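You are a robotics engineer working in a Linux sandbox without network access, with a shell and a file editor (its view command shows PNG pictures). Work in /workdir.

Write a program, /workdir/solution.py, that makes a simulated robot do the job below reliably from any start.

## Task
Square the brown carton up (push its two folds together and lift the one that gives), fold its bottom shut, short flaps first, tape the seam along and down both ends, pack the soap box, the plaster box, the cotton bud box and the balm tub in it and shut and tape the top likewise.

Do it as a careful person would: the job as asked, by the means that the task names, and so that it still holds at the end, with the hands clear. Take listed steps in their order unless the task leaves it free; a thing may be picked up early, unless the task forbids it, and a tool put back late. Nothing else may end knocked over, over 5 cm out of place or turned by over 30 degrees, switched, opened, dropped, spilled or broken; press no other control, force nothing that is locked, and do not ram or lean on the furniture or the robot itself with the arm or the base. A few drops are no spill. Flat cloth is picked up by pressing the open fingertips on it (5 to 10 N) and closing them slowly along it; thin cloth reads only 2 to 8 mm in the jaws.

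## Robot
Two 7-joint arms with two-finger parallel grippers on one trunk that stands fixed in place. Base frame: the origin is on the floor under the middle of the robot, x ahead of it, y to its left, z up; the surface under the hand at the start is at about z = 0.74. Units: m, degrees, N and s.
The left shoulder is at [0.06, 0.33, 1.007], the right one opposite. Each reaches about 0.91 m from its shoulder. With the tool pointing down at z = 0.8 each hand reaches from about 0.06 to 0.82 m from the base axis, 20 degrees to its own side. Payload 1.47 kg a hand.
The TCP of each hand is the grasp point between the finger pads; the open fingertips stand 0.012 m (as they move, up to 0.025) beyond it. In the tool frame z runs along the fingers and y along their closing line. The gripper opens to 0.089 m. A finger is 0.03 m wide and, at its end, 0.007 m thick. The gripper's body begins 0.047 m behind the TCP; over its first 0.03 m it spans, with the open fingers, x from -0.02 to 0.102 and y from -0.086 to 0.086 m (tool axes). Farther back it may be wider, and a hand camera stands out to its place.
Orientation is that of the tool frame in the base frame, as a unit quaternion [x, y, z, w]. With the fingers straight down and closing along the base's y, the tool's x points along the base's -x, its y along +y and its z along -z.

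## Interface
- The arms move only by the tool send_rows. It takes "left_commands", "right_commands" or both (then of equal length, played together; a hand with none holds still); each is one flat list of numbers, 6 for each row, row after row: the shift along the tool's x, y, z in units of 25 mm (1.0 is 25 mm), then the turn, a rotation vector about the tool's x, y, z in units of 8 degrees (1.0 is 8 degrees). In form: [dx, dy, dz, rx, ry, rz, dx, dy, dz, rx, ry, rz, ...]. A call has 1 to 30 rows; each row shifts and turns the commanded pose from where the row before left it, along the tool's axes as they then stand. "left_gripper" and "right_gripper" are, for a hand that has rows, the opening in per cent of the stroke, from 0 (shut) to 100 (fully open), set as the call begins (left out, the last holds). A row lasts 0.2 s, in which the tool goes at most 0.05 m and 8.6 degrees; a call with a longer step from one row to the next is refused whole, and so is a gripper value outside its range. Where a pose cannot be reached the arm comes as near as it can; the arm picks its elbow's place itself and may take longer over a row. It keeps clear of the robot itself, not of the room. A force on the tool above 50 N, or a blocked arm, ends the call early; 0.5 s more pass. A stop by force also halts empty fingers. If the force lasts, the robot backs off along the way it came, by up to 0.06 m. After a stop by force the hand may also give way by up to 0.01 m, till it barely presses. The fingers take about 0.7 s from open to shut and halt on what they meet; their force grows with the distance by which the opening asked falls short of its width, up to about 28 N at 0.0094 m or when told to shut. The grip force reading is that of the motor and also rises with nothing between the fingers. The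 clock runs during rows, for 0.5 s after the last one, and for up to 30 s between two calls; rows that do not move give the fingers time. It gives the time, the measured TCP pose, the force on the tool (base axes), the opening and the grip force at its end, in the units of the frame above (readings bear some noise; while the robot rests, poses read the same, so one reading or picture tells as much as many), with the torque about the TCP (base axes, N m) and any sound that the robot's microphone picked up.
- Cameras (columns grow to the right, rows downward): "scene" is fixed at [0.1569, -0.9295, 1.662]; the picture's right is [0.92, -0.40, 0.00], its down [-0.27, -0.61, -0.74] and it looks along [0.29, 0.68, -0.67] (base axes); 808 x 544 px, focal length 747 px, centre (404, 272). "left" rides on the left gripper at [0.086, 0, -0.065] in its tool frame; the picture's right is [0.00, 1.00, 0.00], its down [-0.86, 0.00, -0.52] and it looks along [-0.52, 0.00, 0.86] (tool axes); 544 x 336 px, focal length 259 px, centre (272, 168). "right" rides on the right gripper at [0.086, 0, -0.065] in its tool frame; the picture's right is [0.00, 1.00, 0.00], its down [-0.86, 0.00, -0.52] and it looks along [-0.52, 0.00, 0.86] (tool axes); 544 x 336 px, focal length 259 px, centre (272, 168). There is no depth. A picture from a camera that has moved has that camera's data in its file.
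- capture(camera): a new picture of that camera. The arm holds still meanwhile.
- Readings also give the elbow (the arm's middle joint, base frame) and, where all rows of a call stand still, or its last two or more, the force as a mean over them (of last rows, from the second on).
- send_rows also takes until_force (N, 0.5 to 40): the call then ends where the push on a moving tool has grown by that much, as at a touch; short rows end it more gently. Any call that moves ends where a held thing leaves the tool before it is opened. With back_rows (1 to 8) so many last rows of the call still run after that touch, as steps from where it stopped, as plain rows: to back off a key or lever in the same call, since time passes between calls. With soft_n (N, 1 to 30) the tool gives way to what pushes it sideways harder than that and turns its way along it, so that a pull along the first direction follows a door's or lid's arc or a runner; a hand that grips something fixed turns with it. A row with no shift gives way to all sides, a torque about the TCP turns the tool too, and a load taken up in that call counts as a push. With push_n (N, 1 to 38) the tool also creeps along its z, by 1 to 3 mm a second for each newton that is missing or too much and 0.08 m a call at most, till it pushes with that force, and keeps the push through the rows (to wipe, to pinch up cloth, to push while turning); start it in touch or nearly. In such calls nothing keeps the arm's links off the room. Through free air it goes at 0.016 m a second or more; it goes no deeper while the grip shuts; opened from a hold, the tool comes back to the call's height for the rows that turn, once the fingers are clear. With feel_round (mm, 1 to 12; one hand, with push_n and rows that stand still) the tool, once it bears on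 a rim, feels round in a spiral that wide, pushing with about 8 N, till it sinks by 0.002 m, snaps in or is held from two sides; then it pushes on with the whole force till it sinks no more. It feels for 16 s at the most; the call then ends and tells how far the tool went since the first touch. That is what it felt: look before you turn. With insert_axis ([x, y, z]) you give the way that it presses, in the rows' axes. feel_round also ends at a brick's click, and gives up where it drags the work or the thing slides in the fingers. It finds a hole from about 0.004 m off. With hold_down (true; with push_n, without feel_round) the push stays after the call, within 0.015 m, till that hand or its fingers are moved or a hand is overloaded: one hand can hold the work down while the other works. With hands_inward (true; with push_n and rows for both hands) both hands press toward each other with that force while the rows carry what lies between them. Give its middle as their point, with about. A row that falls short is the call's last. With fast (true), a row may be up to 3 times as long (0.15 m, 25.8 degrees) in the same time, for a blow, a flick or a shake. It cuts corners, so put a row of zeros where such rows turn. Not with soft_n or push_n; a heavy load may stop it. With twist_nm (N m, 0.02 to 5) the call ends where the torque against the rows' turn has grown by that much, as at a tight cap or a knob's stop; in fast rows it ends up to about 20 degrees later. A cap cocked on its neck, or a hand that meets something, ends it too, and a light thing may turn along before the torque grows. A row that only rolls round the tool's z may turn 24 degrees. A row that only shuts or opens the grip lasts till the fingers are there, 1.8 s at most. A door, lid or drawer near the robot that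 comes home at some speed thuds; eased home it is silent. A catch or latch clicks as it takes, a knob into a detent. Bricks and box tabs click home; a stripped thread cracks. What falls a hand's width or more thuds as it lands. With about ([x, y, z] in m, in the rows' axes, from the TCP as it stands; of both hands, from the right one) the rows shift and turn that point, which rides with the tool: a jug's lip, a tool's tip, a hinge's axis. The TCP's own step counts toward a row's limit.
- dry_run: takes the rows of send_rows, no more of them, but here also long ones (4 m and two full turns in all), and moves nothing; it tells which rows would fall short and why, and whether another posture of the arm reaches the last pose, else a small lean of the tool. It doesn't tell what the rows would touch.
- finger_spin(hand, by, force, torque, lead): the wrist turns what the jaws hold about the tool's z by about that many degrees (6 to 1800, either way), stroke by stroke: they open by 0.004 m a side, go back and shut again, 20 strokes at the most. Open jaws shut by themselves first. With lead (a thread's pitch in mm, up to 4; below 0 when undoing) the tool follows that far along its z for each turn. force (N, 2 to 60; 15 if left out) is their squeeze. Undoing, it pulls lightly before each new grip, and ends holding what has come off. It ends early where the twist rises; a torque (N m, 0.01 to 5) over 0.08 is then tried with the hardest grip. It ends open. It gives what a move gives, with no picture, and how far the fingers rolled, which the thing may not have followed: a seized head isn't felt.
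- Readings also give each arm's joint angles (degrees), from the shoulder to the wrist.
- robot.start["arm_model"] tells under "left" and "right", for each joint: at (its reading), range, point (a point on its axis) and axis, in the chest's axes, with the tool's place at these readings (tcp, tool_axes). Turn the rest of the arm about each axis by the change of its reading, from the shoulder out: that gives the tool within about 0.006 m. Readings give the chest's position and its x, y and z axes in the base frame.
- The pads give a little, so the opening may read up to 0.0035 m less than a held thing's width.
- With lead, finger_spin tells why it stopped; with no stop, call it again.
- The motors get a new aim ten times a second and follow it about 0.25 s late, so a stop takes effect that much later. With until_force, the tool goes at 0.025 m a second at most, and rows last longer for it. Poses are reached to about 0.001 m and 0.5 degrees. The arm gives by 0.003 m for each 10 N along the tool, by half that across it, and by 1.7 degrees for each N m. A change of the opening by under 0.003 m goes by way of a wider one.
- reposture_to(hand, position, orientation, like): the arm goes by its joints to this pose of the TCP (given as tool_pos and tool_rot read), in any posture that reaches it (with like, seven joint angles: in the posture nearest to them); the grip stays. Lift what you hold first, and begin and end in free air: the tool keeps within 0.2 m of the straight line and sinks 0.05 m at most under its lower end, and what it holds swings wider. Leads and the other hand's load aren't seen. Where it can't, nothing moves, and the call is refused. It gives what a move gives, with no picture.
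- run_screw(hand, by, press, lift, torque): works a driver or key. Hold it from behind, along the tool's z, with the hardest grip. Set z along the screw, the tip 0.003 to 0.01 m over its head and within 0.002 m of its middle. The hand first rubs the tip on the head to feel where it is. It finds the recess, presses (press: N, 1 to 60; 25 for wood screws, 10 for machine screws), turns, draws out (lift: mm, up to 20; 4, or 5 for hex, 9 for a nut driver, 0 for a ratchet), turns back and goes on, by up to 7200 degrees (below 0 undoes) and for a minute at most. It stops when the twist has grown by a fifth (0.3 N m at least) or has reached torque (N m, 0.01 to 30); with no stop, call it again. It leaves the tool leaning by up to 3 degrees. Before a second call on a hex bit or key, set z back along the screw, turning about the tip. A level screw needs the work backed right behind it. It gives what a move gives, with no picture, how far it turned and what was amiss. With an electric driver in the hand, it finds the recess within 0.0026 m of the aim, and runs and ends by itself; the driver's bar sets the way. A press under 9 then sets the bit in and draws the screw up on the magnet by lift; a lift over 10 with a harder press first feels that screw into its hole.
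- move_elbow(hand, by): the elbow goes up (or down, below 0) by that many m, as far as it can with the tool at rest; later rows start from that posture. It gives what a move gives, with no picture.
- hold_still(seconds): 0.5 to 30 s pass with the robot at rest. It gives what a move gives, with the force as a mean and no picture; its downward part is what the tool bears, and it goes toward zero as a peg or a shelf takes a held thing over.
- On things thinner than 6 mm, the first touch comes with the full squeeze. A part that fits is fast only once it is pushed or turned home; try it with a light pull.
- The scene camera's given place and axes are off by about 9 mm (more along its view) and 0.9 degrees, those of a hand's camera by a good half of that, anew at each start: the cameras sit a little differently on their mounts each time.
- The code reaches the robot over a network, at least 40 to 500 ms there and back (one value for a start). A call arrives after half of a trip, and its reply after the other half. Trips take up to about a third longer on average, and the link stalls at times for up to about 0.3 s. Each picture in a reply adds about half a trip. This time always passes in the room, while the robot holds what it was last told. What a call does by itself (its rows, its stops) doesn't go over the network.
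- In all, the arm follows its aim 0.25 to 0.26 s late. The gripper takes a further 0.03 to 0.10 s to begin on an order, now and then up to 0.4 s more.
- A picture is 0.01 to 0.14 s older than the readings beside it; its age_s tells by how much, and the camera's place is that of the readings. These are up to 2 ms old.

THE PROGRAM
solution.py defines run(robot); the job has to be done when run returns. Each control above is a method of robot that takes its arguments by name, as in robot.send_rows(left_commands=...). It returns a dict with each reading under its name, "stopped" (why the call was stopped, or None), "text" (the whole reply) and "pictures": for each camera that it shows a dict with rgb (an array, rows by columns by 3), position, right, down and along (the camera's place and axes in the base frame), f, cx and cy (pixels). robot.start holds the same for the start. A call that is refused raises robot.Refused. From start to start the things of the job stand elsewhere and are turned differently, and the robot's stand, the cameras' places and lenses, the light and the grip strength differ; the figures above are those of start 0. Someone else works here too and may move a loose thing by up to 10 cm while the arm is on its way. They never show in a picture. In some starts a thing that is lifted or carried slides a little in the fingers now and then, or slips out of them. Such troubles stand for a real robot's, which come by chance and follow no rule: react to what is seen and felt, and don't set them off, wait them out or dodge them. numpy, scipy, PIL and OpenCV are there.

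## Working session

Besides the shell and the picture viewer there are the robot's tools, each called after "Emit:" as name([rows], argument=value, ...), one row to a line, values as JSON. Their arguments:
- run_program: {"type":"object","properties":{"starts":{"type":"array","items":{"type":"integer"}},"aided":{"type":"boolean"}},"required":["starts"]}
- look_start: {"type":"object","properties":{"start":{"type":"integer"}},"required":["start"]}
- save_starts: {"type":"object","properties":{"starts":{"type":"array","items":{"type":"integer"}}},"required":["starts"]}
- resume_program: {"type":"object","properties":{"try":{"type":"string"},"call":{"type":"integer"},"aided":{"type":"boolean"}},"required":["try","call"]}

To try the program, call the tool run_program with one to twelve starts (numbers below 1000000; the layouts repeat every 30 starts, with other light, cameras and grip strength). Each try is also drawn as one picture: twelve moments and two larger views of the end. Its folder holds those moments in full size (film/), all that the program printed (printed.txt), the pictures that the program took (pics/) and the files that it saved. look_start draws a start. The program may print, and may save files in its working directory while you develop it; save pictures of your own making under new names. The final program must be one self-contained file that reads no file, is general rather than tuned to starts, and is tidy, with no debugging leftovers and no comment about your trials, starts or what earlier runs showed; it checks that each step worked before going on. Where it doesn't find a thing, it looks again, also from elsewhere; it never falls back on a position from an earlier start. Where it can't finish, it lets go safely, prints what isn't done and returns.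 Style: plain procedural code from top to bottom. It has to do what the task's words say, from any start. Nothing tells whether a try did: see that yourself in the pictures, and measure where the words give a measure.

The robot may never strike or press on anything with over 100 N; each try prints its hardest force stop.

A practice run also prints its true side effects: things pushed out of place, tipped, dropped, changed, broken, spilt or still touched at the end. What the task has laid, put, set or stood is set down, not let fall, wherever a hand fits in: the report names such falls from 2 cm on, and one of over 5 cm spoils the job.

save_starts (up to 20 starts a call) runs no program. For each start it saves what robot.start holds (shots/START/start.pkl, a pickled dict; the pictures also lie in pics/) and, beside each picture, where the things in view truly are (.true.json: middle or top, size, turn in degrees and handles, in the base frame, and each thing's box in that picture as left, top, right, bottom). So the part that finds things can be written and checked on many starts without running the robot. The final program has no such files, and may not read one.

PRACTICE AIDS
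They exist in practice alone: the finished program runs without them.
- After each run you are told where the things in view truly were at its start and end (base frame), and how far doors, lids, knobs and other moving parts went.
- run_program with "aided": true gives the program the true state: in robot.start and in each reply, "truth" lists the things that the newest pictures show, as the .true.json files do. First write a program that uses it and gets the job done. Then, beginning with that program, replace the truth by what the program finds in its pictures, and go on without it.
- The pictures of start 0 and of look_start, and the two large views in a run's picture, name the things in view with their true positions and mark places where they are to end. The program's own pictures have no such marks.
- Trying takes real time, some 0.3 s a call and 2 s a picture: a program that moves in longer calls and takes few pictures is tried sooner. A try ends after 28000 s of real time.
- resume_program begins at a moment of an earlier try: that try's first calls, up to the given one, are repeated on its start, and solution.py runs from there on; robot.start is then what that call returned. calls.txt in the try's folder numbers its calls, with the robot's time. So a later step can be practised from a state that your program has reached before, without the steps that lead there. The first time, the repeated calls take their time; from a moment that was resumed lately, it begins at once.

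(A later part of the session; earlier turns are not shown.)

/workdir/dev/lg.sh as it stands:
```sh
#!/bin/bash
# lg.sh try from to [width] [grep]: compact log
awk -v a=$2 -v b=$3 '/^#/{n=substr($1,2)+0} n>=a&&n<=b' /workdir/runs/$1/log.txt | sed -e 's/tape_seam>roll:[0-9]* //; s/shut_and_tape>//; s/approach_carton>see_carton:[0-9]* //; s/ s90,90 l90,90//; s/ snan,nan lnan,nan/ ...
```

Emit:
resume_program(try="082_start245", call=400, aided=true)

```text
start 245: the program ran to its end; ended at 941 s after 82 calls; force stops 0; side effects: carton back top is still touched; carton front top is still touched; picture: runs/086_start245/film.png
truly, at the start (base frame, m): brown carton middle [0.571, -0.005, 0.742], turned -90.0 degrees; soap box middle [0.524, 0.305, 0.761], turned -90.0 degrees; brown carton inside top [0.526, -0.005, 0.818], turned -90.0 degrees; plaster box middle [0.524, 0.215, 0.759], turned -90.0 degrees; cotton bud box middle [0.646, 0.305, 0.763], turned -90.0 degrees; balm tub middle [0.646, 0.215, 0.762], turned -90.0 degrees; brown carton back bottom flap middle [0.482, -0.155, 0.751], turned to 0.0 degrees (shut 90.0, open 0.0); brown carton right bottom flap middle [0.486, -0.19, 0.744], turned to -0.0 degrees (shut 90.0, open 0.0); brown carton front bottom flap middle [0.482, -0.005, 0.742], turned to 0.0 degrees (shut 90.0, open 0.0); brown carton left bottom flap middle [0.486, 0.03, 0.748], turned to 0.0 degrees (shut 90.0, open 0.0); brown carton back wall middle [0.571, -0.155, 0.751], turned to 178.0 degrees (shut 90.0, open 0.0); brown carton right wall middle [0.571, -0.19, 0.744], turned to 2.0 degrees (shut 90.0, open 0.0); goods board middle [0.586, 0.26, 0.744], turned -90.0 degrees; brown carton left wall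 middle [0.571, 0.03, 0.748], turned to 2.0 degrees (shut 90.0, open 0.0); brown carton back top flap middle [0.66, -0.155, 0.751], turned to 0.0 degrees (shut 90.0, open 0.0); brown carton right top flap middle [0.656, -0.19, 0.744], turned to -0.0 degrees (shut 90.0, open 0.0)
truly, at the end (base frame, m): brown carton middle [0.582, -0.101, 0.792], turned -94.0 degrees; soap box middle [0.55, -0.151, 0.762], turned -4.0 degrees; brown carton inside top [0.506, -0.095, 0.748], turned -94.0 degrees; plaster box middle [0.48, -0.147, 0.76], turned -7.0 degrees; cotton bud box middle [0.554, -0.047, 0.764], turned 177.0 degrees; balm tub middle [0.484, -0.045, 0.764], turned -179.0 degrees; brown carton back top flap middle [0.467, -0.093, 0.843], turned to 90.3 degrees (shut 90.0, open 0.0); brown carton right top flap middle [0.5, -0.169, 0.839], turned to 90.0 degrees (shut 90.0, open 0.0); brown carton front top flap middle [0.544, -0.098, 0.843], turned to 90.3 degrees (shut 90.0, open 0.0); brown carton left top flap middle [0.511, -0.022, 0.839], turned to 90.0 degrees (shut 90.0, open 0.0); brown carton back wall middle [0.429, -0.09, 0.792], turned to 90.1 degrees (shut 90.0, open 0.0); brown carton right wall middle [0.497, -0.207, 0.792], turned to 89.9 degrees (shut 90.0, open 0.0); brown carton back bottom flap middle [0.467, -0.093, 0.742], turned to 90.0 degrees (shut 90.0, open 0.0); brown carton front bottom flap middle [0.544, -0.098, 0.742], turned to 90.0 degrees (shut 90.0, open 0.0); brown carton left wall middle [0.513, 0.016, 0.792], turned to 89.9 degrees (shut 90.0, open 0.0); brown carton left bottom flap middle [0.511, -0.022, 0.745], turned to 89.7 degrees (shut 90.0, open 0.0)
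truly, parts that move: brown carton back bottom flap turns from 90 (shut) to 0 (open) degrees: 0 at the start, 0 to 90 on the way, 90 at the end; brown carton right bottom flap turns from 90 (shut) to 0 (open) degrees: -0 at the start, -0 to 89.8 on the way, 89.7 at the end; brown carton front bottom flap turns from 90 (shut) to 0 (open) degrees: 0 at the start, 0 to 90.1 on the way, 90 at the end; brown carton left bottom flap turns from 90 (shut) to 0 (open) degrees: 0 at the start, 0 to 89.8 on the way, 89.7 at the end; brown carton back wall turns from 90 (shut) to 0 (open) degrees: 178 at the start, 90.1 to 178 on the way, 90.1 at the end; brown carton right wall turns from 90 (shut) to 0 (open) degrees: 2 at the start, 2 to 89.9 on the way, 89.9 at the end; brown carton left wall turns from 90 (shut) to 0 (open) degrees: 2 at the start, 2 to 89.9 on the way, 89.9 at the end; brown carton back top flap turns from 90 (shut) to 0 (open) degrees: 0 at the start, -1.5 to 90.3 on the way, 90.3 at the end
#None Trouble: preset
#35 Trouble: the long flaps jam on the short ones
stopped early
calls 82
```

```bash
cd /workdir; bash dev/lg.sh 086_start245 19 200 170 "wait|flaps:890|fold_long_flaps:93[23]|!!|=carton|check_hold"; bash dev/final.sh; python -m py_compile solution.py && cp solution.py old/final_086.py && rm -rf old/src_086 && cp -r src old/src_086; diff old/final_082.py solution.py
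```

```text
#20 fold_short_flaps>wait:267 t810 L[485,-23,828] F[0,-2,2] w0 B[486,-86,792] y-0 W88 up s134,135 l-1,-1
#21 broken>fold_short_flaps:890 t813 L[486,1,888] F[-1,-1,0] w0 R[483,-171,889] F[0,0,0] w0 B[486,-86,792] y-0 W88 up s81,81 l-1,-1
#25 PIC right =carton B[485,-88,792] y-0 W88 up f86,86,-2,-2 q231
#32 PIC right =carton B[485,-88,792] y0 W88 up f86,86,-1,-3 q202
#34 fold_long_flaps:932 t833 L[390,-139,935] F[0,0,0] w0 R[573,-176,934] F[0,0,0] w0 B[485,-86,792] y-0 W88 up s81,81 l1,1
#35 fold_long_flaps:933 t836 L[418,-139,929] F[-5,2,4] w0 R[543,-185,931] F[4,-1,0] w0 B[488,-91,792] y-3 W90 up s83,83 l22,22 soa[534,-145,762] y-3 t0 pla[463,-143,760] 
#45 find_carton>look_down:710 PIC right =carton B[506,-96,792] y-3 W90 up f86,86,8,9 q247
#51 PIC right =carton B[506,-97,792] y-3 W90 up f86,86,7,8 q182
#60 fold_short_flaps>wait:267 t905 L[510,-30,825] F[-2,-6,6] w0 R[502,-166,824] F[0,8,4] w0
#61 fold_short_flaps:890 t908 L[511,-11,887] F[0,1,0] w0 R[500,-184,888] F[-1,0,0] w0 B[506,-95,792] y-3 W90 up s84,87 l7,8
#65 PIC right =carton B[506,-98,792] y-3 W90 up f86,86,7,8 q197
#72 PIC right =carton B[505,-97,792] y-3 W90 up f86,86,7,7 q217
#74 fold_long_flaps:932 t928 L[405,-144,935] F[0,0,0] w0 R[588,-190,935] F[0,1,0] w0
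#75 fold_long_flaps:933 t933 L[477,-146,871] F[1,-2,5] w0 R[521,-186,874] F[-1,-1,5] w0 B[505,-96,792] y-4 W90 up s90,90 l89,90
#82 fold_long_flaps>see_carton:561 PIC right =carton B[505,-98,792] y-4 W90 up f90,90,90,90 q68

unused: []
reach_in {'fingers'}
1723 lines, longest 156 over 140: 15
713c713
<         box = carton_in(views[:1], [{**flat, "mid": spot} for spot in blobs(views[0], coloured(views[0], "card"), TABLE + 0.007)], 42, 0.03)
---
>         box = carton_in(views[:1], [{**flat, "mid": spot} for spot in blobs(views[0], coloured(views[0], "card"), TABLE + 0.007)], 27, 0.03)
857,858c857,860
< def fold_short_flaps():
<     """Fold both short flaps in together, far enough and for long enough that they stay down."""
---
> def fold_short_flaps(further=0):
>     """Fold both short flaps in together, far enough and for long enough that they stay down.
> 
>     They then go on by up to further degrees, each until it rests on something."""
876a879,882
>     angles = dict.fromkeys(HANDS, deepest)
>     for _ in range(further // 2):
>         angles = {hand: angle + 2 * (norm(reading(hand, "contact_force")) < 7) for hand, angle in angles.items()}
>         go({hand: pressing(box, angle)[hand] for hand, angle in angles.items()})
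880c886
<     S["box"] = {**box, **folded(box, 86, 86, 0, 0)}
---
>     S["box"] = {**box, **folded(box, 86, 86, *box[upper_end(box)][2:])}
922c928,930
<         S["jammed"] = True
---
>         # While the hands are still far apart, the long flaps spring back enough to get at the short ones again.
>         if (S["right"][0] - S["left"][0]) @ v > 0.085:
>             S.update(refold=True, box={**box, **folded(box, 86, 86, 12, 12)})
1158,1159c1166,1167
<     if S.pop("jammed", False) and max(S["box"][upper_end(S["box"])][2:]) < 25:
<         fold_short_flaps()
---
>     if S.pop("refold", False):
>         fold_short_flaps(10 if S["stance"] == "upright" else 4)
```

Emit:
run_program(starts=[253,254,255,256,257,258,259,260,261,262,263,264], aided=false)

```text
start 253: the program ran to its end; ended at 1074 s after 515 calls; force stops 0; side effects: none; picture: runs/087_start253/film.png
truly, at the start (base frame, m): brown carton middle [0.571, -0.055, 0.742], turned -90.0 degrees; soap box middle [0.524, 0.255, 0.761], turned -90.0 degrees; brown carton inside top [0.526, -0.055, 0.818], turned -90.0 degrees; plaster box middle [0.524, 0.165, 0.759], turned -90.0 degrees; cotton bud box middle [0.646, 0.255, 0.763], turned -90.0 degrees; balm tub middle [0.646, 0.165, 0.762], turned -90.0 degrees; brown carton back bottom flap middle [0.482, -0.205, 0.751], turned to 0.0 degrees (shut 90.0, open 0.0); brown carton front bottom flap middle [0.482, -0.055, 0.742], turned to 0.0 degrees (shut 90.0, open 0.0); brown carton left bottom flap middle [0.486, -0.02, 0.748], turned to 0.0 degrees (shut 90.0, open 0.0); brown carton right bottom flap middle [0.486, -0.24, 0.744], turned to -0.0 degrees (shut 90.0, open 0.0); brown carton back wall middle [0.571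, -0.205, 0.751], turned to 178.0 degrees (shut 90.0, open 0.0); brown carton left wall middle [0.571, -0.02, 0.748], turned to 2.0 degrees (shut 90.0, open 0.0); brown carton right wall middle [0.571, -0.24, 0.744], turned to 2.0 degrees (shut 90.0, open 0.0); brown carton back top flap middle [0.66, -0.205, 0.751], turned to 0.0 degrees (shut 90.0, open 0.0); brown carton front top flap middle [0.66, -0.055, 0.742], turned to 0.0 degrees (shut 90.0, open 0.0); brown carton left top flap middle [0.656, -0.02, 0.748], turned to 0.0 degrees (shut 90.0, open 0.0)
truly, at the end (base frame, m): brown carton middle [0.561, -0.083, 0.792], turned -90.0 degrees; brown carton left top flap middle [0.484, -0.01, 0.839], turned to 90.0 degrees (shut 90.0, open 0.0); brown carton right top flap middle [0.485, -0.157, 0.839], turned to 90.0 degrees (shut 90.0, open 0.0); brown carton left wall middle [0.484, 0.028, 0.792], turned to 89.8 degrees (shut 90.0, open 0.0); brown carton right wall middle [0.485, -0.195, 0.792], turned to 89.8 degrees (shut 90.0, open 0.0); goods board middle [0.586, 0.21, 0.744], turned -90.0 degrees; brown carton back top flap middle [0.446, -0.084, 0.843], turned to 90.3 degrees (shut 90.0, open 0.0); brown carton front top flap middle [0.523, -0.083, 0.843], turned to 90.3 degrees (shut 90.0, open 0.0); brown carton back wall middle [0.408, -0.084, 0.792], turned to 90.2 degrees (shut 90.0, open 0.0); red tape gun middle [0.651, -0.454, 0.769], turned -4.0 degrees
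truly, parts that move: brown carton back bottom flap turns from 90 (shut) to 0 (open) degrees: 0 at the start, 0 to 90.3 on the way, 90 at the end; brown carton front bottom flap turns from 90 (shut) to 0 (open) degrees: 0 at the start, 0 to 90.3 on the way, 90 at the end; brown carton left bottom flap turns from 90 (shut) to 0 (open) degrees: 0 at the start, 0 to 140 on the way, 89.7 at the end; brown carton right bottom flap turns from 90 (shut) to 0 (open) degrees: -0 at the start, -0 to 142.1 on the way, 89.7 at the end; brown carton back wall turns from 90 (shut) to 0 (open) degrees: 178 at the start, 45 to 178 on the way, 90.2 at the end; brown carton left wall turns from 90 (shut) to 0 (open) degrees: 2 at the start, 2 to 135 on the way, 89.8 at the end; brown carton right wall turns from 90 (shut) to 0 (open) degrees: 2 at the start, 2 to 135 on the way, 89.8 at the end; brown carton back top flap turns from 90 (shut) to 0 (open) degrees: 0 at the start, -3.1 to 90.3 on the way, 90.3 at the end

start 254: the program ran to its end; ended at 1080 s after 528 calls; force stops 0; side effects: none; picture: runs/087_start254/film.png
truly, at the start (base frame, m): brown carton middle [0.471, -0.055, 0.742], turned -90.0 degrees; soap box middle [0.424, 0.255, 0.761], turned -90.0 degrees; brown carton inside top [0.426, -0.055, 0.818], turned -90.0 degrees; plaster box middle [0.424, 0.165, 0.759], turned -90.0 degrees; cotton bud box middle [0.546, 0.255, 0.763], turned -90.0 degrees; balm tub middle [0.546, 0.165, 0.762], turned -90.0 degrees; goods board middle [0.486, 0.21, 0.744], turned -90.0 degrees; brown carton left wall middle [0.471, -0.02, 0.748], turned to 2.0 degrees (shut 90.0, open 0.0); brown carton back wall middle [0.471, -0.205, 0.751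], turned to 178.0 degrees (shut 90.0, open 0.0); brown carton front bottom flap middle [0.382, -0.055, 0.742], turned to 0.0 degrees (shut 90.0, open 0.0); brown carton left bottom flap middle [0.386, -0.02, 0.748], turned to 0.0 degrees (shut 90.0, open 0.0); brown carton back bottom flap middle [0.382, -0.205, 0.751], turned to 0.0 degrees (shut 90.0, open 0.0); brown carton front top flap middle [0.56, -0.055, 0.742], turned to 0.0 degrees (shut 90.0, open 0.0); brown carton left top flap middle [0.556, -0.02, 0.748], turned to 0.0 degrees (shut 90.0, open 0.0); brown carton back top flap middle [0.56, -0.205, 0.751], turned to 0.0 degrees (shut 90.0, open 0.0); leaflet middle [0.828, -0.162, 0.873], turned -98.0 degrees
truly, at the end (base frame, m): brown carton middle [0.493, -0.089, 0.792], turned -91.0 degrees; brown carton right top flap middle [0.415, -0.162, 0.839], turned to 90.0 degrees (shut 90.0, open 0.0); brown carton left top flap middle [0.417, -0.014, 0.839], turned to 90.0 degrees (shut 90.0, open 0.0); brown carton right wall middle [0.414, -0.2, 0.792], turned to 89.7 degrees (shut 90.0, open 0.0); brown carton left wall middle [0.418, 0.024, 0.792], turned to 89.7 degrees (shut 90.0, open 0.0); goods board middle [0.486, 0.21, 0.744], turned -90.0 degrees; brown carton back top flap middle [0.377, -0.088, 0.843], turned to 90.3 degrees (shut 90.0, open 0.0); brown carton front top flap middle [0.455, -0.088, 0.843], turned to 90.3 degrees (shut 90.0, open 0.0); red tape gun middle [0.477, -0.448, 0.769], turned -9.0 degrees; brown carton back wall middle [0.339, -0.087, 0.792], turned to 90.3 degrees (shut 90.0, open 0.0)
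truly, parts that move: brown carton left wall turns from 90 (shut) to 0 (open) degrees: 2 at the start, 2 to 135 on the way, 89.7 at the end; brown carton back wall turns from 90 (shut) to 0 (open) degrees: 178 at the start, 45 to 178 on the way, 90.3 at the end; brown carton front bottom flap turns from 90 (shut) to 0 (open) degrees: 0 at the start, -0.6 to 90.3 on the way, 90 at the end; brown carton left bottom flap turns from 90 (shut) to 0 (open) degrees: 0 at the start, 0 to 141.4 on the way, 89.7 at the end; brown carton back bottom flap turns from 90 (shut) to 0 (open) degrees: 0 at the start, -0.7 to 90.3 on the way, 90 at the end; brown carton front top flap turns from 90 (shut) to 0 (open) degrees: 0 at the start, -3 to 90.3 on the way, 90.3 at the end; brown carton left top flap turns from 90 (shut) to 0 (open) degrees: 0 at the start, 0 to 138.1 on the way, 90 at the end; brown carton back top flap turns from 90 (shut) to 0 (open) degrees: 0 at the start, -4.4 to 90.3 on the way, 90.3 at the end
Trouble: the fingers did not get the plaster box

start 255: the program ran to its end; ended at 986 s after 511 calls; force stops 0; side effects: none; picture: runs/087_start255/film.png
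truly, at the start (base frame, m): brown carton middle [0.471, -0.055, 0.742], turned -90.0 degrees; soap box middle [0.424, 0.255, 0.761], turned -90.0 degrees; brown carton inside top [0.426, -0.055, 0.818], turned -90.0 degrees; plaster box middle [0.424, 0.165, 0.759], turned -90.0 degrees; cotton bud box middle [0.546, 0.255, 0.763], turned -90.0 degrees; balm tub middle [0.546, 0.165, 0.762], turned -90.0 degrees; goods board middle [0.486, 0.21, 0.744], turned -90.0 degrees; brown carton back wall middle [0.471, -0.205, 0.751], turned to 178.0 degrees (shut 90.0, open 0.0); brown carton back top flap middle [0.56, -0.205, 0.751], turned to 0.0 degrees (shut 90.0, open 0.0); brown carton back bottom flap middle [0.382, -0.205, 0.751], turned to 0.0 degrees (shut 90.0, open 0.0); brown carton left wall middle [0.471, -0.02, 0.748], turned to 2.0 degrees (shut 90.0, open 0.0); brown carton right wall middle [0.471, -0.24, 0.744], turned to 2.0 degrees (shut 90.0, open 0.0); brown carton front top flap middle [0.56, -0.055, 0.742], turned to 0.0 degrees (shut 90.0, open 0.0); brown carton front bottom flap middle [0.382, -0.055, 0.742], turned to 0.0 degrees (shut 90.0, open 0.0); brown carton left top flap middle [0.556, -0.02, 0.748], turned to 0.0 degrees (shut 90.0, open 0.0); brown carton right top flap middle [0.556, -0.24, 0.744], turned to -0.0 degrees (shut 90.0, open 0.0)
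truly, at the end (base frame, m): brown carton middle [0.479, -0.092, 0.792], turned -93.0 degrees; brown carton right top flap middle [0.398, -0.161, 0.839], turned to 90.0 degrees (shut 90.0, open 0.0); brown carton left top flap middle [0.407, -0.014, 0.839], turned to 90.0 degrees (shut 90.0, open 0.0); brown carton right wall middle [0.396, -0.199, 0.792], turned to 89.8 degrees (shut 90.0, open 0.0); brown carton left wall middle [0.409, 0.024, 0.792], turned to 89.8 degrees (shut 90.0, open 0.0); goods board middle [0.486, 0.21, 0.744], turned -90.0 degrees; brown carton back top flap middle [0.364, -0.086, 0.843], turned to 90.3 degrees (shut 90.0, open 0.0); brown carton front top flap middle [0.441, -0.09, 0.843], turned to 90.3 degrees (shut 90.0, open 0.0); brown carton back wall middle [0.326, -0.083, 0.792], turned to 90.2 degrees (shut 90.0, open 0.0); red tape gun middle [0.558, -0.468, 0.769], turned 2.0 degrees
truly, parts that move: brown carton back wall turns from 90 (shut) to 0 (open) degrees: 178 at the start, 45 to 178 on the way, 90.2 at the end; brown carton back top flap turns from 90 (shut) to 0 (open) degrees: 0 at the start, -3.7 to 90.3 on the way, 90.3 at the end; brown carton back bottom flap turns from 90 (shut) to 0 (open) degrees: 0 at the start, 0 to 90.3 on the way, 90 at the end; brown carton left wall turns from 90 (shut) to 0 (open) degrees: 2 at the start, 2 to 135 on the way, 89.8 at the end; brown carton right wall turns from 90 (shut) to 0 (open) degrees: 2 at the start, 2 to 135 on the way, 89.8 at the end; brown carton front top flap turns from 90 (shut) to 0 (open) degrees: 0 at the start, -2.6 to 90.3 on the way, 90.3 at the end; brown carton front bottom flap turns from 90 (shut) to 0 (open) degrees: 0 at the start, 0 to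 90.3 on the way, 90 at the end; brown carton left top flap turns from 90 (shut) to 0 (open) degrees: 0 at the start, -0.1 to 137.2 on the way, 90 at the end

start 256: the program ran to its end; ended at 1180 s after 513 calls; force stops 0; side effects: none; picture: runs/087_start256/film.png
truly, at the start (base frame, m): brown carton middle [0.471, -0.055, 0.742], turned -90.0 degrees; soap box middle [0.424, 0.255, 0.761], turned -90.0 degrees; brown carton inside top [0.426, -0.055, 0.818], turned -90.0 degrees; plaster box middle [0.424, 0.165, 0.759], turned -90.0 degrees; cotton bud box middle [0.546, 0.255, 0.763], turned -90.0 degrees; balm tub middle [0.546, 0.165, 0.762], turned -90.0 degrees; brown carton back wall middle [0.471, -0.205, 0.751], turned to 178.0 degrees (shut 90.0, open 0.0); brown carton back bottom flap middle [0.382, -0.205, 0.751], turned to 0.0 degrees (shut 90.0, open 0.0); brown carton front bottom flap middle [0.382, -0.055, 0.742], turned to 0.0 degrees (shut 90.0, open 0.0); brown carton left wall middle [0.471, -0.02, 0.748], turned to 2.0 degrees (shut 90.0, open 0.0); brown carton left bottom flap middle [0.386, -0.02, 0.748], turned to 0.0 degrees (shut 90.0, open 0.0); brown carton back top flap middle [0.56, -0.205, 0.751], turned to 0.0 degrees (shut 90.0, open 0.0); brown carton front top flap middle [0.56, -0.055, 0.742], turned to 0.0 degrees (shut 90.0, open 0.0); brown carton left top flap middle [0.556, -0.02, 0.748], turned to 0.0 degrees (shut 90.0, open 0.0); goods board middle [0.486, 0.21, 0.744], turned -90.0 degrees; leaflet middle [0.811, -0.133, 0.873], turned -91.0 degrees
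truly, at the end (base frame, m): brown carton middle [0.484, -0.086, 0.792], turned -89.0 degrees; brown carton left top flap middle [0.406, -0.013, 0.839], turned to 90.0 degrees (shut 90.0, open 0.0); brown carton right top flap middle [0.408, -0.16, 0.839], turned to 90.0 degrees (shut 90.0, open 0.0); brown carton left wall middle [0.406, 0.025, 0.792], turned to 89.7 degrees (shut 90.0, open 0.0); brown carton right wall middle [0.409, -0.199, 0.792], turned to 89.7 degrees (shut 90.0, open 0.0); goods board middle [0.486, 0.21, 0.744], turned -90.0 degrees; brown carton back top flap middle [0.369, -0.087, 0.843], turned to 90.3 degrees (shut 90.0, open 0.0); brown carton front top flap middle [0.446, -0.086, 0.843], turned to 90.3 degrees (shut 90.0, open 0.0); brown carton back wall middle [0.33, -0.088, 0.792], turned to 90.3 degrees (shut 90.0, open 0.0); red tape gun middle [0.604, -0.434, 0.769], turned 2.0 degrees
truly, parts that move: brown carton back wall turns from 90 (shut) to 0 (open) degrees: 178 at the start, 45 to 178 on the way, 90.3 at the end; brown carton back bottom flap turns from 90 (shut) to 0 (open) degrees: 0 at the start, 0 to 90.3 on the way, 90 at the end; brown carton front bottom flap turns from 90 (shut) to 0 (open) degrees: 0 at the start, 0 to 90.3 on the way, 90 at the end; brown carton left wall turns from 90 (shut) to 0 (open) degrees: 2 at the start, 2 to 135 on the way, 89.7 at the end; brown carton left bottom flap turns from 90 (shut) to 0 (open) degrees: 0 at the start, 0 to 141.7 on the way, 89.7 at the end; brown carton back top flap turns from 90 (shut) to 0 (open) degrees: 0 at the start, -3.3 to 90.3 on the way, 90.3 at the end; brown carton front top flap turns from 90 (shut) to 0 (open) degrees: 0 at the start, -2.8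 to 90.3 on the way, 90.3 at the end; brown carton left top flap turns from 90 (shut) to 0 (open) degrees: 0 at the start, 0 to 138.2 on the way, 90 at the end

start 257: the program ran to its end; ended at 1095 s after 507 calls; force stops 0; side effects: none; picture: runs/087_start257/film.png
truly, at the start (base frame, m): brown carton middle [0.471, 0.045, 0.742], turned -90.0 degrees; soap box middle [0.424, 0.355, 0.761], turned -90.0 degrees; brown carton inside top [0.426, 0.045, 0.818], turned -90.0 degrees; plaster box middle [0.424, 0.265, 0.759], turned -90.0 degrees; cotton bud box middle [0.546, 0.355, 0.763], turned -90.0 degrees; balm tub middle [0.546, 0.265, 0.762], turned -90.0 degrees; brown carton back wall middle [0.471, -0.105, 0.751], turned to 178.0 degrees (shut 90.0, open 0.0); brown carton back bottom flap middle [0.382, -0.105, 0.751], turned to 0.0 degrees (shut 90.0, open 0.0); brown carton back top flap middle [0.56, -0.105, 0.751], turned to 0.0 degrees (shut 90.0, open 0.0); brown carton left wall middle [0.471, 0.08, 0.748], turned to 2.0 degrees (shut 90.0, open 0.0); brown carton front bottom flap middle [0.382, 0.045, 0.742], turned to 0.0 degrees (shut 90.0, open 0.0); brown carton left bottom flap middle [0.386, 0.08, 0.748], turned to 0.0 degrees (shut 90.0, open 0.0); brown carton front top flap middle [0.56, 0.045, 0.742], turned to 0.0 degrees (shut 90.0, open 0.0); brown carton left top flap middle [0.556, 0.08, 0.748], turned to 0.0 degrees (shut 90.0, open 0.0); goods board middle [0.486, 0.31, 0.744], turned -90.0 degrees; red tape gun middle [0.547, -0.346, 0.769], turned 3.0 degrees
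truly, at the end (base frame, m): brown carton middle [0.484, -0.09, 0.792], turned -92.0 degrees; brown carton right top flap middle [0.404, -0.161, 0.839], turned to 90.0 degrees (shut 90.0, open 0.0); brown carton left top flap middle [0.41, -0.014, 0.839], turned to 90.0 degrees (shut 90.0, open 0.0); brown carton right wall middle [0.403, -0.199, 0.792], turned to 89.8 degrees (shut 90.0, open 0.0); brown carton left wall middle [0.411, 0.025, 0.792], turned to 89.8 degrees (shut 90.0, open 0.0); brown carton back top flap middle [0.368, -0.086, 0.843], turned to 90.3 degrees (shut 90.0, open 0.0); brown carton front top flap middle [0.446, -0.088, 0.843], turned to 90.3 degrees (shut 90.0, open 0.0); red tape gun middle [0.536, -0.351, 0.769], turned 1.0 degrees; goods board middle [0.486, 0.31, 0.744], turned -90.0 degrees; brown carton back wall middle [0.33, -0.084, 0.792], turned to 90.2 degrees (shut 90.0, open 0.0)
truly, parts that move: brown carton back wall turns from 90 (shut) to 0 (open) degrees: 178 at the start, 45 to 178 on the way, 90.2 at the end; brown carton back bottom flap turns from 90 (shut) to 0 (open) degrees: 0 at the start, 0 to 90.3 on the way, 90 at the end; brown carton back top flap turns from 90 (shut) to 0 (open) degrees: 0 at the start, -3.6 to 90.3 on the way, 90.3 at the end; brown carton left wall turns from 90 (shut) to 0 (open) degrees: 2 at the start, 2 to 135 on the way, 89.8 at the end; brown carton front bottom flap turns from 90 (shut) to 0 (open) degrees: 0 at the start, 0 to 90.3 on the way, 90 at the end; brown carton left bottom flap turns from 90 (shut) to 0 (open) degrees: 0 at the start, 0 to 141.6 on the way, 89.7 at the end; brown carton front top flap turns from 90 (shut) to 0 (open) degrees: 0 at the start, -2.2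 to 90.3 on the way, 90.3 at the end; brown carton left top flap turns from 90 (shut) to 0 (open) degrees: 0 at the start, 0 to 136.9 on the way, 90 at the end

start 258: the program ran to its end; ended at 1085 s after 502 calls; force stops 0; side effects: none; picture: runs/087_start258/film.png
truly, at the start (base frame, m): brown carton middle [0.421, -0.055, 0.742], turned -90.0 degrees; soap box middle [0.374, 0.255, 0.761], turned -90.0 degrees; brown carton inside top [0.376, -0.055, 0.818], turned -90.0 degrees; plaster box middle [0.374, 0.165, 0.759], turned -90.0 degrees; cotton bud box middle [0.496, 0.255, 0.763], turned -90.0 degrees; balm tub middle [0.496, 0.165, 0.762], turned -90.0 degrees; brown carton front top flap middle [0.51, -0.055, 0.742], turned to 0.0 degrees (shut 90.0, open 0.0); brown carton left top flap middle [0.506, -0.02, 0.748], turned to 0.0 degrees (shut 90.0, open 0.0); brown carton back top flap middle [0.51, -0.205, 0.751], turned to 0.0 degrees (shut 90.0, open 0.0); brown carton left wall middle [0.421, -0.02, 0.748], turned to 2.0 degrees (shut 90.0, open 0.0); leaflet middle [0.778, -0.119, 0.873], turned -98.0 degrees; brown carton back wall middle [0.421, -0.205, 0.751], turned to 178.0 degrees (shut 90.0, open 0.0); brown carton right top flap middle [0.506, -0.24, 0.744], turned to -0.0 degrees (shut 90.0, open 0.0); brown carton right wall middle [0.421, -0.24, 0.744], turned to 2.0 degrees (shut 90.0, open 0.0); goods board middle [0.436, 0.21, 0.744], turned -90.0 degrees; brown carton left bottom flap middle [0.336, -0.02, 0.748], turned to 0.0 degrees (shut 90.0, open 0.0)
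truly, at the end (base frame, m): brown carton middle [0.477, -0.086, 0.792], turned -91.0 degrees; brown carton right top flap middle [0.399, -0.159, 0.839], turned to 90.0 degrees (shut 90.0, open 0.0); brown carton left top flap middle [0.401, -0.012, 0.839], turned to 90.0 degrees (shut 90.0, open 0.0); brown carton right wall middle [0.399, -0.198, 0.792], turned to 89.6 degrees (shut 90.0, open 0.0); brown carton left wall middle [0.402, 0.026, 0.792], turned to 89.6 degrees (shut 90.0, open 0.0); goods board middle [0.436, 0.21, 0.744], turned -90.0 degrees; brown carton back top flap middle [0.362, -0.086, 0.843], turned to 90.3 degrees (shut 90.0, open 0.0); brown carton front top flap middle [0.439, -0.086, 0.843], turned to 90.3 degrees (shut 90.0, open 0.0); red tape gun middle [0.518, -0.454, 0.769], turned 4.0 degrees; brown carton back wall middle [0.323, -0.085, 0.792], turned to 90.4 degrees (shut 90.0, open 0.0); leaflet middle [0.778, -0.119, 0.873], turned -98.0 degrees
truly, parts that move: brown carton front top flap turns from 90 (shut) to 0 (open) degrees: 0 at the start, -2.9 to 90.3 on the way, 90.3 at the end; brown carton left top flap turns from 90 (shut) to 0 (open) degrees: 0 at the start, 0 to 137.5 on the way, 90 at the end; brown carton back top flap turns from 90 (shut) to 0 (open) degrees: 0 at the start, -4.5 to 90.3 on the way, 90.3 at the end; brown carton left wall turns from 90 (shut) to 0 (open) degrees: 2 at the start, 2 to 135 on the way, 89.6 at the end; brown carton back wall turns from 90 (shut) to 0 (open) degrees: 178 at the start, 45 to 178 on the way, 90.4 at the end; brown carton right top flap turns from 90 (shut) to 0 (open) degrees: -0 at the start, -0 to 137.4 on the way, 90 at the end; brown carton right wall turns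 from 90 (shut) to 0 (open) degrees: 2 at the start, 2 to 135 on the way, 89.6 at the end; brown carton left bottom flap turns from 90 (shut) to 0 (open) degrees: 0 at the start, 0 to 141 on the way, 89.7 at the end

start 259: the program ran to its end; ended at 988 s after 506 calls; force stops 0; side effects: none; picture: runs/087_start259/film.png
truly, at the start (base frame, m): brown carton middle [0.421, -0.055, 0.742], turned -90.0 degrees; soap box middle [0.374, 0.255, 0.761], turned -90.0 degrees; brown carton inside top [0.376, -0.055, 0.818], turned -90.0 degrees; plaster box middle [0.374, 0.165, 0.759], turned -90.0 degrees; cotton bud box middle [0.496, 0.255, 0.763], turned -90.0 degrees; balm tub middle [0.496, 0.165, 0.762], turned -90.0 degrees; brown carton left wall middle [0.421, -0.02, 0.748], turned to 2.0 degrees (shut 90.0, open 0.0); brown carton left bottom flap middle [0.336, -0.02, 0.748], turned to 0.0 degrees (shut 90.0, open 0.0); brown carton front bottom flap middle [0.332, -0.055, 0.742], turned to 0.0 degrees (shut 90.0, open 0.0); goods board middle [0.436, 0.21, 0.744], turned -90.0 degrees; brown carton back wall middle [0.421, -0.205, 0.751], turned to 178.0 degrees (shut 90.0, open 0.0); brown carton back bottom flap middle [0.332, -0.205, 0.751], turned to 0.0 degrees (shut 90.0, open 0.0); brown carton left top flap middle [0.506, -0.02, 0.748], turned to 0.0 degrees (shut 90.0, open 0.0); brown carton front top flap middle [0.51, -0.055, 0.742], turned to 0.0 degrees (shut 90.0, open 0.0); brown carton back top flap middle [0.51, -0.205, 0.751], turned to 0.0 degrees (shut 90.0, open 0.0)
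truly, at the end (base frame, m): brown carton middle [0.484, -0.09, 0.792], turned -92.0 degrees; brown carton right top flap middle [0.405, -0.162, 0.839], turned to 90.0 degrees (shut 90.0, open 0.0); brown carton left top flap middle [0.409, -0.015, 0.839], turned to 90.0 degrees (shut 90.0, open 0.0); brown carton right wall middle [0.404, -0.201, 0.792], turned to 89.6 degrees (shut 90.0, open 0.0); brown carton left wall middle [0.41, 0.023, 0.792], turned to 89.6 degrees (shut 90.0, open 0.0); goods board middle [0.436, 0.21, 0.744], turned -90.0 degrees; red tape gun middle [0.422, -0.459, 0.769], turned 0.0 degrees; brown carton back top flap middle [0.368, -0.088, 0.843], turned to 90.3 degrees (shut 90.0, open 0.0); brown carton front top flap middle [0.445, -0.089, 0.843], turned to 90.3 degrees (shut 90.0, open 0.0); brown carton back wall middle [0.33, -0.087, 0.792], turned to 90.4 degrees (shut 90.0, open 0.0); leaflet middle [0.764, -0.2, 0.873], turned -97.0 degrees
truly, parts that move: brown carton left wall turns from 90 (shut) to 0 (open) degrees: 2 at the start, 2 to 135 on the way, 89.6 at the end; brown carton left bottom flap turns from 90 (shut) to 0 (open) degrees: 0 at the start, 0 to 142.3 on the way, 89.7 at the end; brown carton front bottom flap turns from 90 (shut) to 0 (open) degrees: 0 at the start, -0.6 to 90.3 on the way, 90 at the end; brown carton back wall turns from 90 (shut) to 0 (open) degrees: 178 at the start, 45 to 178 on the way, 90.4 at the end; brown carton back bottom flap turns from 90 (shut) to 0 (open) degrees: 0 at the start, -0.5 to 90.3 on the way, 90 at the end; brown carton left top flap turns from 90 (shut) to 0 (open) degrees: 0 at the start, 0 to 137.9 on the way, 90 at the end; brown carton front top flap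 turns from 90 (shut) to 0 (open) degrees: 0 at the start, -2.6 to 90.3 on the way, 90.3 at the end; brown carton back top flap turns from 90 (shut) to 0 (open) degrees: 0 at the start, -3.9 to 90.3 on the way, 90.3 at the end

start 260: the program ran to its end; ended at 1202 s after 516 calls; force stops 0; side effects: none; picture: runs/087_start260/film.png
truly, at the start (base frame, m): brown carton middle [0.571, -0.055, 0.742], turned -90.0 degrees; soap box middle [0.581, 0.265, 0.761], turned 3.0 degrees; brown carton inside top [0.526, -0.055, 0.818], turned -90.0 degrees; plaster box middle [0.671, 0.27, 0.759], turned 3.0 degrees; cotton bud box middle [0.574, 0.387, 0.763], turned 3.0 degrees; balm tub middle [0.664, 0.392, 0.762], turned 3.0 degrees; brown carton left bottom flap middle [0.486, -0.02, 0.748], turned to 0.0 degrees (shut 90.0, open 0.0); brown carton front bottom flap middle [0.482, -0.055, 0.742], turned to 0.0 degrees (shut 90.0, open 0.0); brown carton back bottom flap middle [0.482, -0.205, 0.751], turned to 0.0 degrees (shut 90.0, open 0.0); brown carton left wall middle [0.571, -0.02, 0.748], turned to 2.0 degrees (shut 90.0, open 0.0); brown carton back wall middle [0.571, -0.205, 0.751], turned to 178.0 degrees (shut 90.0, open 0.0); goods board middle [0.622, 0.33, 0.744], turned 3.0 degrees; brown carton left top flap middle [0.656, -0.02, 0.748], turned to 0.0 degrees (shut 90.0, open 0.0); brown carton front top flap middle [0.66, -0.055, 0.742], turned to 0.0 degrees (shut 90.0, open 0.0); brown carton back top flap middle [0.66, -0.205, 0.751], turned to 0.0 degrees (shut 90.0, open 0.0)
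truly, at the end (base frame, m): brown carton middle [0.563, -0.088, 0.792], turned -91.0 degrees; brown carton right top flap middle [0.486, -0.161, 0.839], turned to 90.0 degrees (shut 90.0, open 0.0); brown carton left top flap middle [0.487, -0.014, 0.839], turned to 90.0 degrees (shut 90.0, open 0.0); brown carton right wall middle [0.485, -0.199, 0.792], turned to 89.7 degrees (shut 90.0, open 0.0); brown carton left wall middle [0.488, 0.024, 0.792], turned to 89.7 degrees (shut 90.0, open 0.0); brown carton back top flap middle [0.448, -0.087, 0.843], turned to 90.3 degrees (shut 90.0, open 0.0); brown carton front top flap middle [0.525, -0.087, 0.843], turned to 90.3 degrees (shut 90.0, open 0.0); red tape gun middle [0.575, -0.472, 0.769], turned 6.0 degrees; brown carton back wall middle [0.41, -0.087, 0.792], turned to 90.3 degrees (shut 90.0, open 0.0); goods board middle [0.622, 0.33, 0.744], turned 3.0 degrees
truly, parts that move: brown carton left bottom flap turns from 90 (shut) to 0 (open) degrees: 0 at the start, 0 to 142.1 on the way, 89.7 at the end; brown carton front bottom flap turns from 90 (shut) to 0 (open) degrees: 0 at the start, 0 to 90.3 on the way, 90 at the end; brown carton back bottom flap turns from 90 (shut) to 0 (open) degrees: 0 at the start, 0 to 90.3 on the way, 90 at the end; brown carton left wall turns from 90 (shut) to 0 (open) degrees: 2 at the start, 2 to 135 on the way, 89.7 at the end; brown carton back wall turns from 90 (shut) to 0 (open) degrees: 178 at the start, 45 to 178 on the way, 90.3 at the end; brown carton left top flap turns from 90 (shut) to 0 (open) degrees: 0 at the start, 0 to 137.2 on the way, 90 at the end; brown carton front top flap turns from 90 (shut) to 0 (open) degrees: 0 at the start, -2.6 to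 90.3 on the way, 90.3 at the end; brown carton back top flap turns from 90 (shut) to 0 (open) degrees: 0 at the start, -4.6 to 90.3 on the way, 90.3 at the end

start 261: the program ran to its end; ended at 1046 s after 545 calls; force stops 0; side effects: none; picture: runs/087_start261/film.png
truly, at the start (base frame, m): brown carton middle [0.471, -0.055, 0.742], turned -90.0 degrees; soap box middle [0.418, 0.262, 0.761], turned -88.0 degrees; brown carton inside top [0.426, -0.055, 0.818], turned -90.0 degrees; plaster box middle [0.422, 0.172, 0.759], turned -88.0 degrees; cotton bud box middle [0.54, 0.266, 0.763], turned -88.0 degrees; balm tub middle [0.544, 0.176, 0.762], turned -88.0 degrees; brown carton left wall middle [0.471, -0.02, 0.748], turned to 2.0 degrees (shut 90.0, open 0.0); brown carton back wall middle [0.471, -0.205, 0.751], turned to 178.0 degrees (shut 90.0, open 0.0); brown carton front bottom flap middle [0.382, -0.055, 0.742], turned to 0.0 degrees (shut 90.0, open 0.0); brown carton left bottom flap middle [0.386, -0.02, 0.748], turned to 0.0 degrees (shut 90.0, open 0.0); brown carton back bottom flap middle [0.382, -0.205, 0.751], turned to 0.0 degrees (shut 90.0, open 0.0); brown carton front top flap middle [0.56, -0.055, 0.742], turned to 0.0 degrees (shut 90.0, open 0.0); brown carton left top flap middle [0.556, -0.02, 0.748], turned to 0.0 degrees (shut 90.0, open 0.0); brown carton back top flap middle [0.56, -0.205, 0.751], turned to 0.0 degrees (shut 90.0, open 0.0); goods board middle [0.482, 0.219, 0.744], turned -88.0 degrees; leaflet middle [0.799, -0.135, 0.873], turned -85.0 degrees
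truly, at the end (base frame, m): brown carton middle [0.498, -0.093, 0.792], turned -94.0 degrees; brown carton left top flap middle [0.427, -0.015, 0.839], turned to 90.0 degrees (shut 90.0, open 0.0); brown carton right top flap middle [0.416, -0.162, 0.839], turned to 90.0 degrees (shut 90.0, open 0.0); brown carton left wall middle [0.429, 0.024, 0.792], turned to 89.6 degrees (shut 90.0, open 0.0); brown carton right wall middle [0.414, -0.2, 0.792], turned to 89.6 degrees (shut 90.0, open 0.0); goods board middle [0.482, 0.219, 0.744], turned -88.0 degrees; brown carton back top flap middle [0.383, -0.086, 0.843], turned to 90.3 degrees (shut 90.0, open 0.0); brown carton front top flap middle [0.46, -0.09, 0.843], turned to 90.3 degrees (shut 90.0, open 0.0); brown carton back wall middle [0.345, -0.083, 0.792], turned to 90.4 degrees (shut 90.0, open 0.0); red tape gun middle [0.588, -0.477, 0.769], turned 15.0 degrees
truly, parts that move: brown carton left wall turns from 90 (shut) to 0 (open) degrees: 2 at the start, 2 to 135 on the way, 89.6 at the end; brown carton back wall turns from 90 (shut) to 0 (open) degrees: 178 at the start, 45 to 178 on the way, 90.4 at the end; brown carton front bottom flap turns from 90 (shut) to 0 (open) degrees: 0 at the start, 0 to 90.3 on the way, 90 at the end; brown carton left bottom flap turns from 90 (shut) to 0 (open) degrees: 0 at the start, 0 to 142.3 on the way, 89.7 at the end; brown carton back bottom flap turns from 90 (shut) to 0 (open) degrees: 0 at the start, 0 to 90.3 on the way, 90 at the end; brown carton front top flap turns from 90 (shut) to 0 (open) degrees: 0 at the start, -2.7 to 90.3 on the way, 90.3 at the end; brown carton left top flap turns from 90 (shut) to 0 (open) degrees: 0 at the start, 0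 to 139 on the way, 90 at the end; brown carton back top flap turns from 90 (shut) to 0 (open) degrees: 0 at the start, -4.2 to 90.3 on the way, 90.3 at the end
Trouble: the long flaps jam on the short ones

start 262: the program ran to its end; ended at 1040 s after 527 calls; force stops 0; side effects: none; picture: runs/087_start262/film.png
truly, at the start (base frame, m): brown carton middle [0.571, 0.045, 0.742], turned -90.0 degrees; soap box middle [0.524, 0.355, 0.761], turned -90.0 degrees; brown carton inside top [0.526, 0.045, 0.818], turned -90.0 degrees; plaster box middle [0.524, 0.265, 0.759], turned -90.0 degrees; cotton bud box middle [0.646, 0.355, 0.763], turned -90.0 degrees; balm tub middle [0.646, 0.265, 0.762], turned -90.0 degrees; brown carton back bottom flap middle [0.482, -0.105, 0.751], turned to 0.0 degrees (shut 90.0, open 0.0); brown carton back wall middle [0.571, -0.105, 0.751], turned to 178.0 degrees (shut 90.0, open 0.0); brown carton right bottom flap middle [0.486, -0.14, 0.744], turned to -0.0 degrees (shut 90.0, open 0.0); brown carton right wall middle [0.571, -0.14, 0.744], turned to 2.0 degrees (shut 90.0, open 0.0); brown carton back top flap middle [0.66, -0.105, 0.751], turned to 0.0 degrees (shut 90.0, open 0.0); brown carton front bottom flap middle [0.482, 0.045, 0.742], turned to 0.0 degrees (shut 90.0, open 0.0); brown carton right top flap middle [0.656, -0.14, 0.744], turned to -0.0 degrees (shut 90.0, open 0.0); brown carton left bottom flap middle [0.486, 0.08, 0.748], turned to 0.0 degrees (shut 90.0, open 0.0); brown carton left wall middle [0.571, 0.08, 0.748], turned to 2.0 degrees (shut 90.0, open 0.0); brown carton front top flap middle [0.66, 0.045, 0.742], turned to 0.0 degrees (shut 90.0, open 0.0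)
truly, at the end (base frame, m): brown carton middle [0.569, -0.086, 0.792], turned -89.0 degrees; brown carton right top flap middle [0.493, -0.161, 0.839], turned to 90.0 degrees (shut 90.0, open 0.0); brown carton left top flap middle [0.492, -0.013, 0.839], turned to 90.0 degrees (shut 90.0, open 0.0); brown carton right wall middle [0.493, -0.199, 0.792], turned to 89.7 degrees (shut 90.0, open 0.0); brown carton left wall middle [0.491, 0.025, 0.792], turned to 89.7 degrees (shut 90.0, open 0.0); brown carton back top flap middle [0.453, -0.088, 0.843], turned to 90.3 degrees (shut 90.0, open 0.0); brown carton front top flap middle [0.531, -0.087, 0.843], turned to 90.3 degrees (shut 90.0, open 0.0); brown carton back wall middle [0.415, -0.088, 0.792], turned to 90.3 degrees (shut 90.0, open 0.0); goods board middle [0.586, 0.31, 0.744], turned -90.0 degrees; red tape gun middle [0.704, -0.355, 0.769], turned 6.0 degrees; leaflet middle [0.852, -0.021, 0.873], turned -89.0 degrees
truly, parts that move: brown carton back bottom flap turns from 90 (shut) to 0 (open) degrees: 0 at the start, 0 to 90.3 on the way, 90 at the end; brown carton back wall turns from 90 (shut) to 0 (open) degrees: 178 at the start, 45 to 178 on the way, 90.3 at the end; brown carton right bottom flap turns from 90 (shut) to 0 (open) degrees: -0 at the start, -0 to 142.3 on the way, 89.7 at the end; brown carton right wall turns from 90 (shut) to 0 (open) degrees: 2 at the start, 2 to 135 on the way, 89.7 at the end; brown carton back top flap turns from 90 (shut) to 0 (open) degrees: 0 at the start, -3.7 to 90.3 on the way, 90.3 at the end; brown carton front bottom flap turns from 90 (shut) to 0 (open) degrees: 0 at the start, 0 to 90.3 on the way, 90 at the end; brown carton right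 top flap turns from 90 (shut) to 0 (open) degrees: -0 at the start, -0 to 137.2 on the way, 90 at the end; brown carton left bottom flap turns from 90 (shut) to 0 (open) degrees: 0 at the start, 0 to 142.5 on the way, 89.7 at the end
Trouble: the fingers did not get the cotton bud box

start 263: the program ran to its end; ended at 1152 s after 510 calls; force stops 0; side effects: none; picture: runs/087_start263/film.png
truly, at the start (base frame, m): brown carton middle [0.568, -0.004, 0.742], turned -89.0 degrees; soap box middle [0.751, 0.345, 0.761], turned 99.0 degrees; brown carton inside top [0.523, -0.005, 0.818], turned -89.0 degrees; plaster box middle [0.737, 0.434, 0.759], turned 99.0 degrees; cotton bud box middle [0.631, 0.325, 0.763], turned 99.0 degrees; balm tub middle [0.616, 0.414, 0.762], turned 99.0 degrees; brown carton front bottom flap middle [0.479, -0.006, 0.742], turned to 0.0 degrees (shut 90.0, open 0.0); brown carton left bottom flap middle [0.483, 0.03, 0.748], turned to 0.0 degrees (shut 90.0, open 0.0); brown carton back bottom flap middle [0.481, -0.156, 0.751], turned to 0.0 degrees (shut 90.0, open 0.0); brown carton left wall middle [0.567, 0.031, 0.748], turned to 2.0 degrees (shut 90.0, open 0.0); brown carton back wall middle [0.57, -0.154, 0.751], turned to 178.0 degrees (shut 90.0, open 0.0); brown carton right bottom flap middle [0.486, -0.191, 0.744], turned to -0.0 degrees (shut 90.0, open 0.0); brown carton right wall middle [0.571, -0.19, 0.744], turned to 2.0 degrees (shut 90.0, open 0.0); brown carton left top flap middle [0.652, 0.032, 0.748], turned to 0.0 degrees (shut 90.0, open 0.0); brown carton front top flap middle [0.657, -0.003, 0.742], turned to 0.0 degrees (shut 90.0, open 0.0); brown carton back top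 flap middle [0.659, -0.153, 0.751], turned to 0.0 degrees (shut 90.0, open 0.0)
truly, at the end (base frame, m): brown carton middle [0.565, -0.087, 0.792], turned -89.0 degrees; brown carton right top flap middle [0.489, -0.162, 0.839], turned to 90.0 degrees (shut 90.0, open 0.0); brown carton left top flap middle [0.487, -0.014, 0.839], turned to 90.0 degrees (shut 90.0, open 0.0); brown carton right wall middle [0.489, -0.2, 0.792], turned to 89.9 degrees (shut 90.0, open 0.0); brown carton left wall middle [0.487, 0.024, 0.792], turned to 89.9 degrees (shut 90.0, open 0.0); red tape gun middle [0.573, -0.431, 0.769], turned 7.0 degrees; brown carton back top flap middle [0.449, -0.088, 0.843], turned to 90.3 degrees (shut 90.0, open 0.0); brown carton front top flap middle [0.527, -0.088, 0.843], turned to 90.3 degrees (shut 90.0, open 0.0); brown carton back wall middle [0.411, -0.089, 0.792], turned to 90.1 degrees (shut 90.0, open 0.0); goods board middle [0.683, 0.379, 0.744], turned 99.0 degrees
truly, parts that move: brown carton front bottom flap turns from 90 (shut) to 0 (open) degrees: 0 at the start, 0 to 90.3 on the way, 90 at the end; brown carton left bottom flap turns from 90 (shut) to 0 (open) degrees: 0 at the start, 0 to 141.3 on the way, 89.7 at the end; brown carton back bottom flap turns from 90 (shut) to 0 (open) degrees: 0 at the start, 0 to 90.3 on the way, 90 at the end; brown carton left wall turns from 90 (shut) to 0 (open) degrees: 2 at the start, 2 to 135 on the way, 89.9 at the end; brown carton back wall turns from 90 (shut) to 0 (open) degrees: 178 at the start, 45 to 178 on the way, 90.1 at the end; brown carton right bottom flap turns from 90 (shut) to 0 (open) degrees: -0 at the start, -0 to 142.2 on the way, 89.7 at the end; brown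 carton right wall turns from 90 (shut) to 0 (open) degrees: 2 at the start, 2 to 135 on the way, 89.9 at the end; brown carton left top flap turns from 90 (shut) to 0 (open) degrees: 0 at the start, 0 to 137.5 on the way, 90 at the end

start 264: the program ran to its end; ended at 951 s after 497 calls; force stops 0; side effects: none; picture: runs/087_start264/film.png
truly, at the start (base frame, m): brown carton middle [0.471, -0.055, 0.742], turned -90.0 degrees; soap box middle [0.682, 0.252, 0.761], turned 89.0 degrees; brown carton inside top [0.426, -0.055, 0.818], turned -90.0 degrees; plaster box middle [0.684, 0.342, 0.759], turned 89.0 degrees; cotton bud box middle [0.56, 0.255, 0.763], turned 89.0 degrees; balm tub middle [0.562, 0.345, 0.762], turned 89.0 degrees; brown carton left bottom flap middle [0.386, -0.02, 0.748], turned to 0.0 degrees (shut 90.0, open 0.0); brown carton front bottom flap middle [0.382, -0.055, 0.742], turned to 0.0 degrees (shut 90.0, open 0.0); brown carton left wall middle [0.471, -0.02, 0.748], turned to 2.0 degrees (shut 90.0, open 0.0); brown carton back bottom flap middle [0.382, -0.205, 0.751], turned to 0.0 degrees (shut 90.0, open 0.0); brown carton back wall middle [0.471, -0.205, 0.751], turned to 178.0 degrees (shut 90.0, open 0.0); brown carton left top flap middle [0.556, -0.02, 0.748], turned to 0.0 degrees (shut 90.0, open 0.0); brown carton front top flap middle [0.56, -0.055, 0.742], turned to 0.0 degrees (shut 90.0, open 0.0); brown carton back top flap middle [0.56, -0.205, 0.751], turned to 0.0 degrees (shut 90.0, open 0.0); goods board middle [0.621, 0.299, 0.744], turned 89.0 degrees
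truly, at the end (base frame, m): brown carton middle [0.489, -0.087, 0.792], turned -90.0 degrees; brown carton right top flap middle [0.412, -0.16, 0.839], turned to 90.0 degrees (shut 90.0, open 0.0); brown carton left top flap middle [0.412, -0.013, 0.839], turned to 90.0 degrees (shut 90.0, open 0.0); brown carton right wall middle [0.412, -0.199, 0.792], turned to 89.7 degrees (shut 90.0, open 0.0); brown carton left wall middle [0.412, 0.025, 0.792], turned to 89.7 degrees (shut 90.0, open 0.0); brown carton back top flap middle [0.373, -0.087, 0.843], turned to 90.3 degrees (shut 90.0, open 0.0); brown carton front top flap middle [0.451, -0.087, 0.843], turned to 90.3 degrees (shut 90.0, open 0.0); red tape gun middle [0.484, -0.448, 0.769], turned 3.0 degrees; brown carton back wall middle [0.335, -0.087, 0.792], turned to 90.3 degrees (shut 90.0, open 0.0); goods board middle [0.621, 0.299, 0.744], turned 89.0 degrees
truly, parts that move: brown carton left bottom flap turns from 90 (shut) to 0 (open) degrees: 0 at the start, 0 to 141.8 on the way, 89.7 at the end; brown carton front bottom flap turns from 90 (shut) to 0 (open) degrees: 0 at the start, 0 to 90.3 on the way, 90 at the end; brown carton left wall turns from 90 (shut) to 0 (open) degrees: 2 at the start, 2 to 135 on the way, 89.7 at the end; brown carton back bottom flap turns from 90 (shut) to 0 (open) degrees: 0 at the start, 0 to 90.3 on the way, 90 at the end; brown carton back wall turns from 90 (shut) to 0 (open) degrees: 178 at the start, 45 to 178 on the way, 90.3 at the end; brown carton left top flap turns from 90 (shut) to 0 (open) degrees: 0 at the start, 0 to 138.6 on the way, 90 at the end; brown carton front top flap turns from 90 (shut) to 0 (open) degrees: 0 at the start, -1.8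 to 90.3 on the way, 90.3 at the end; brown carton back top flap turns from 90 (shut) to 0 (open) degrees: 0 at the start, -3.8 to 90.3 on the way, 90.3 at the end
```

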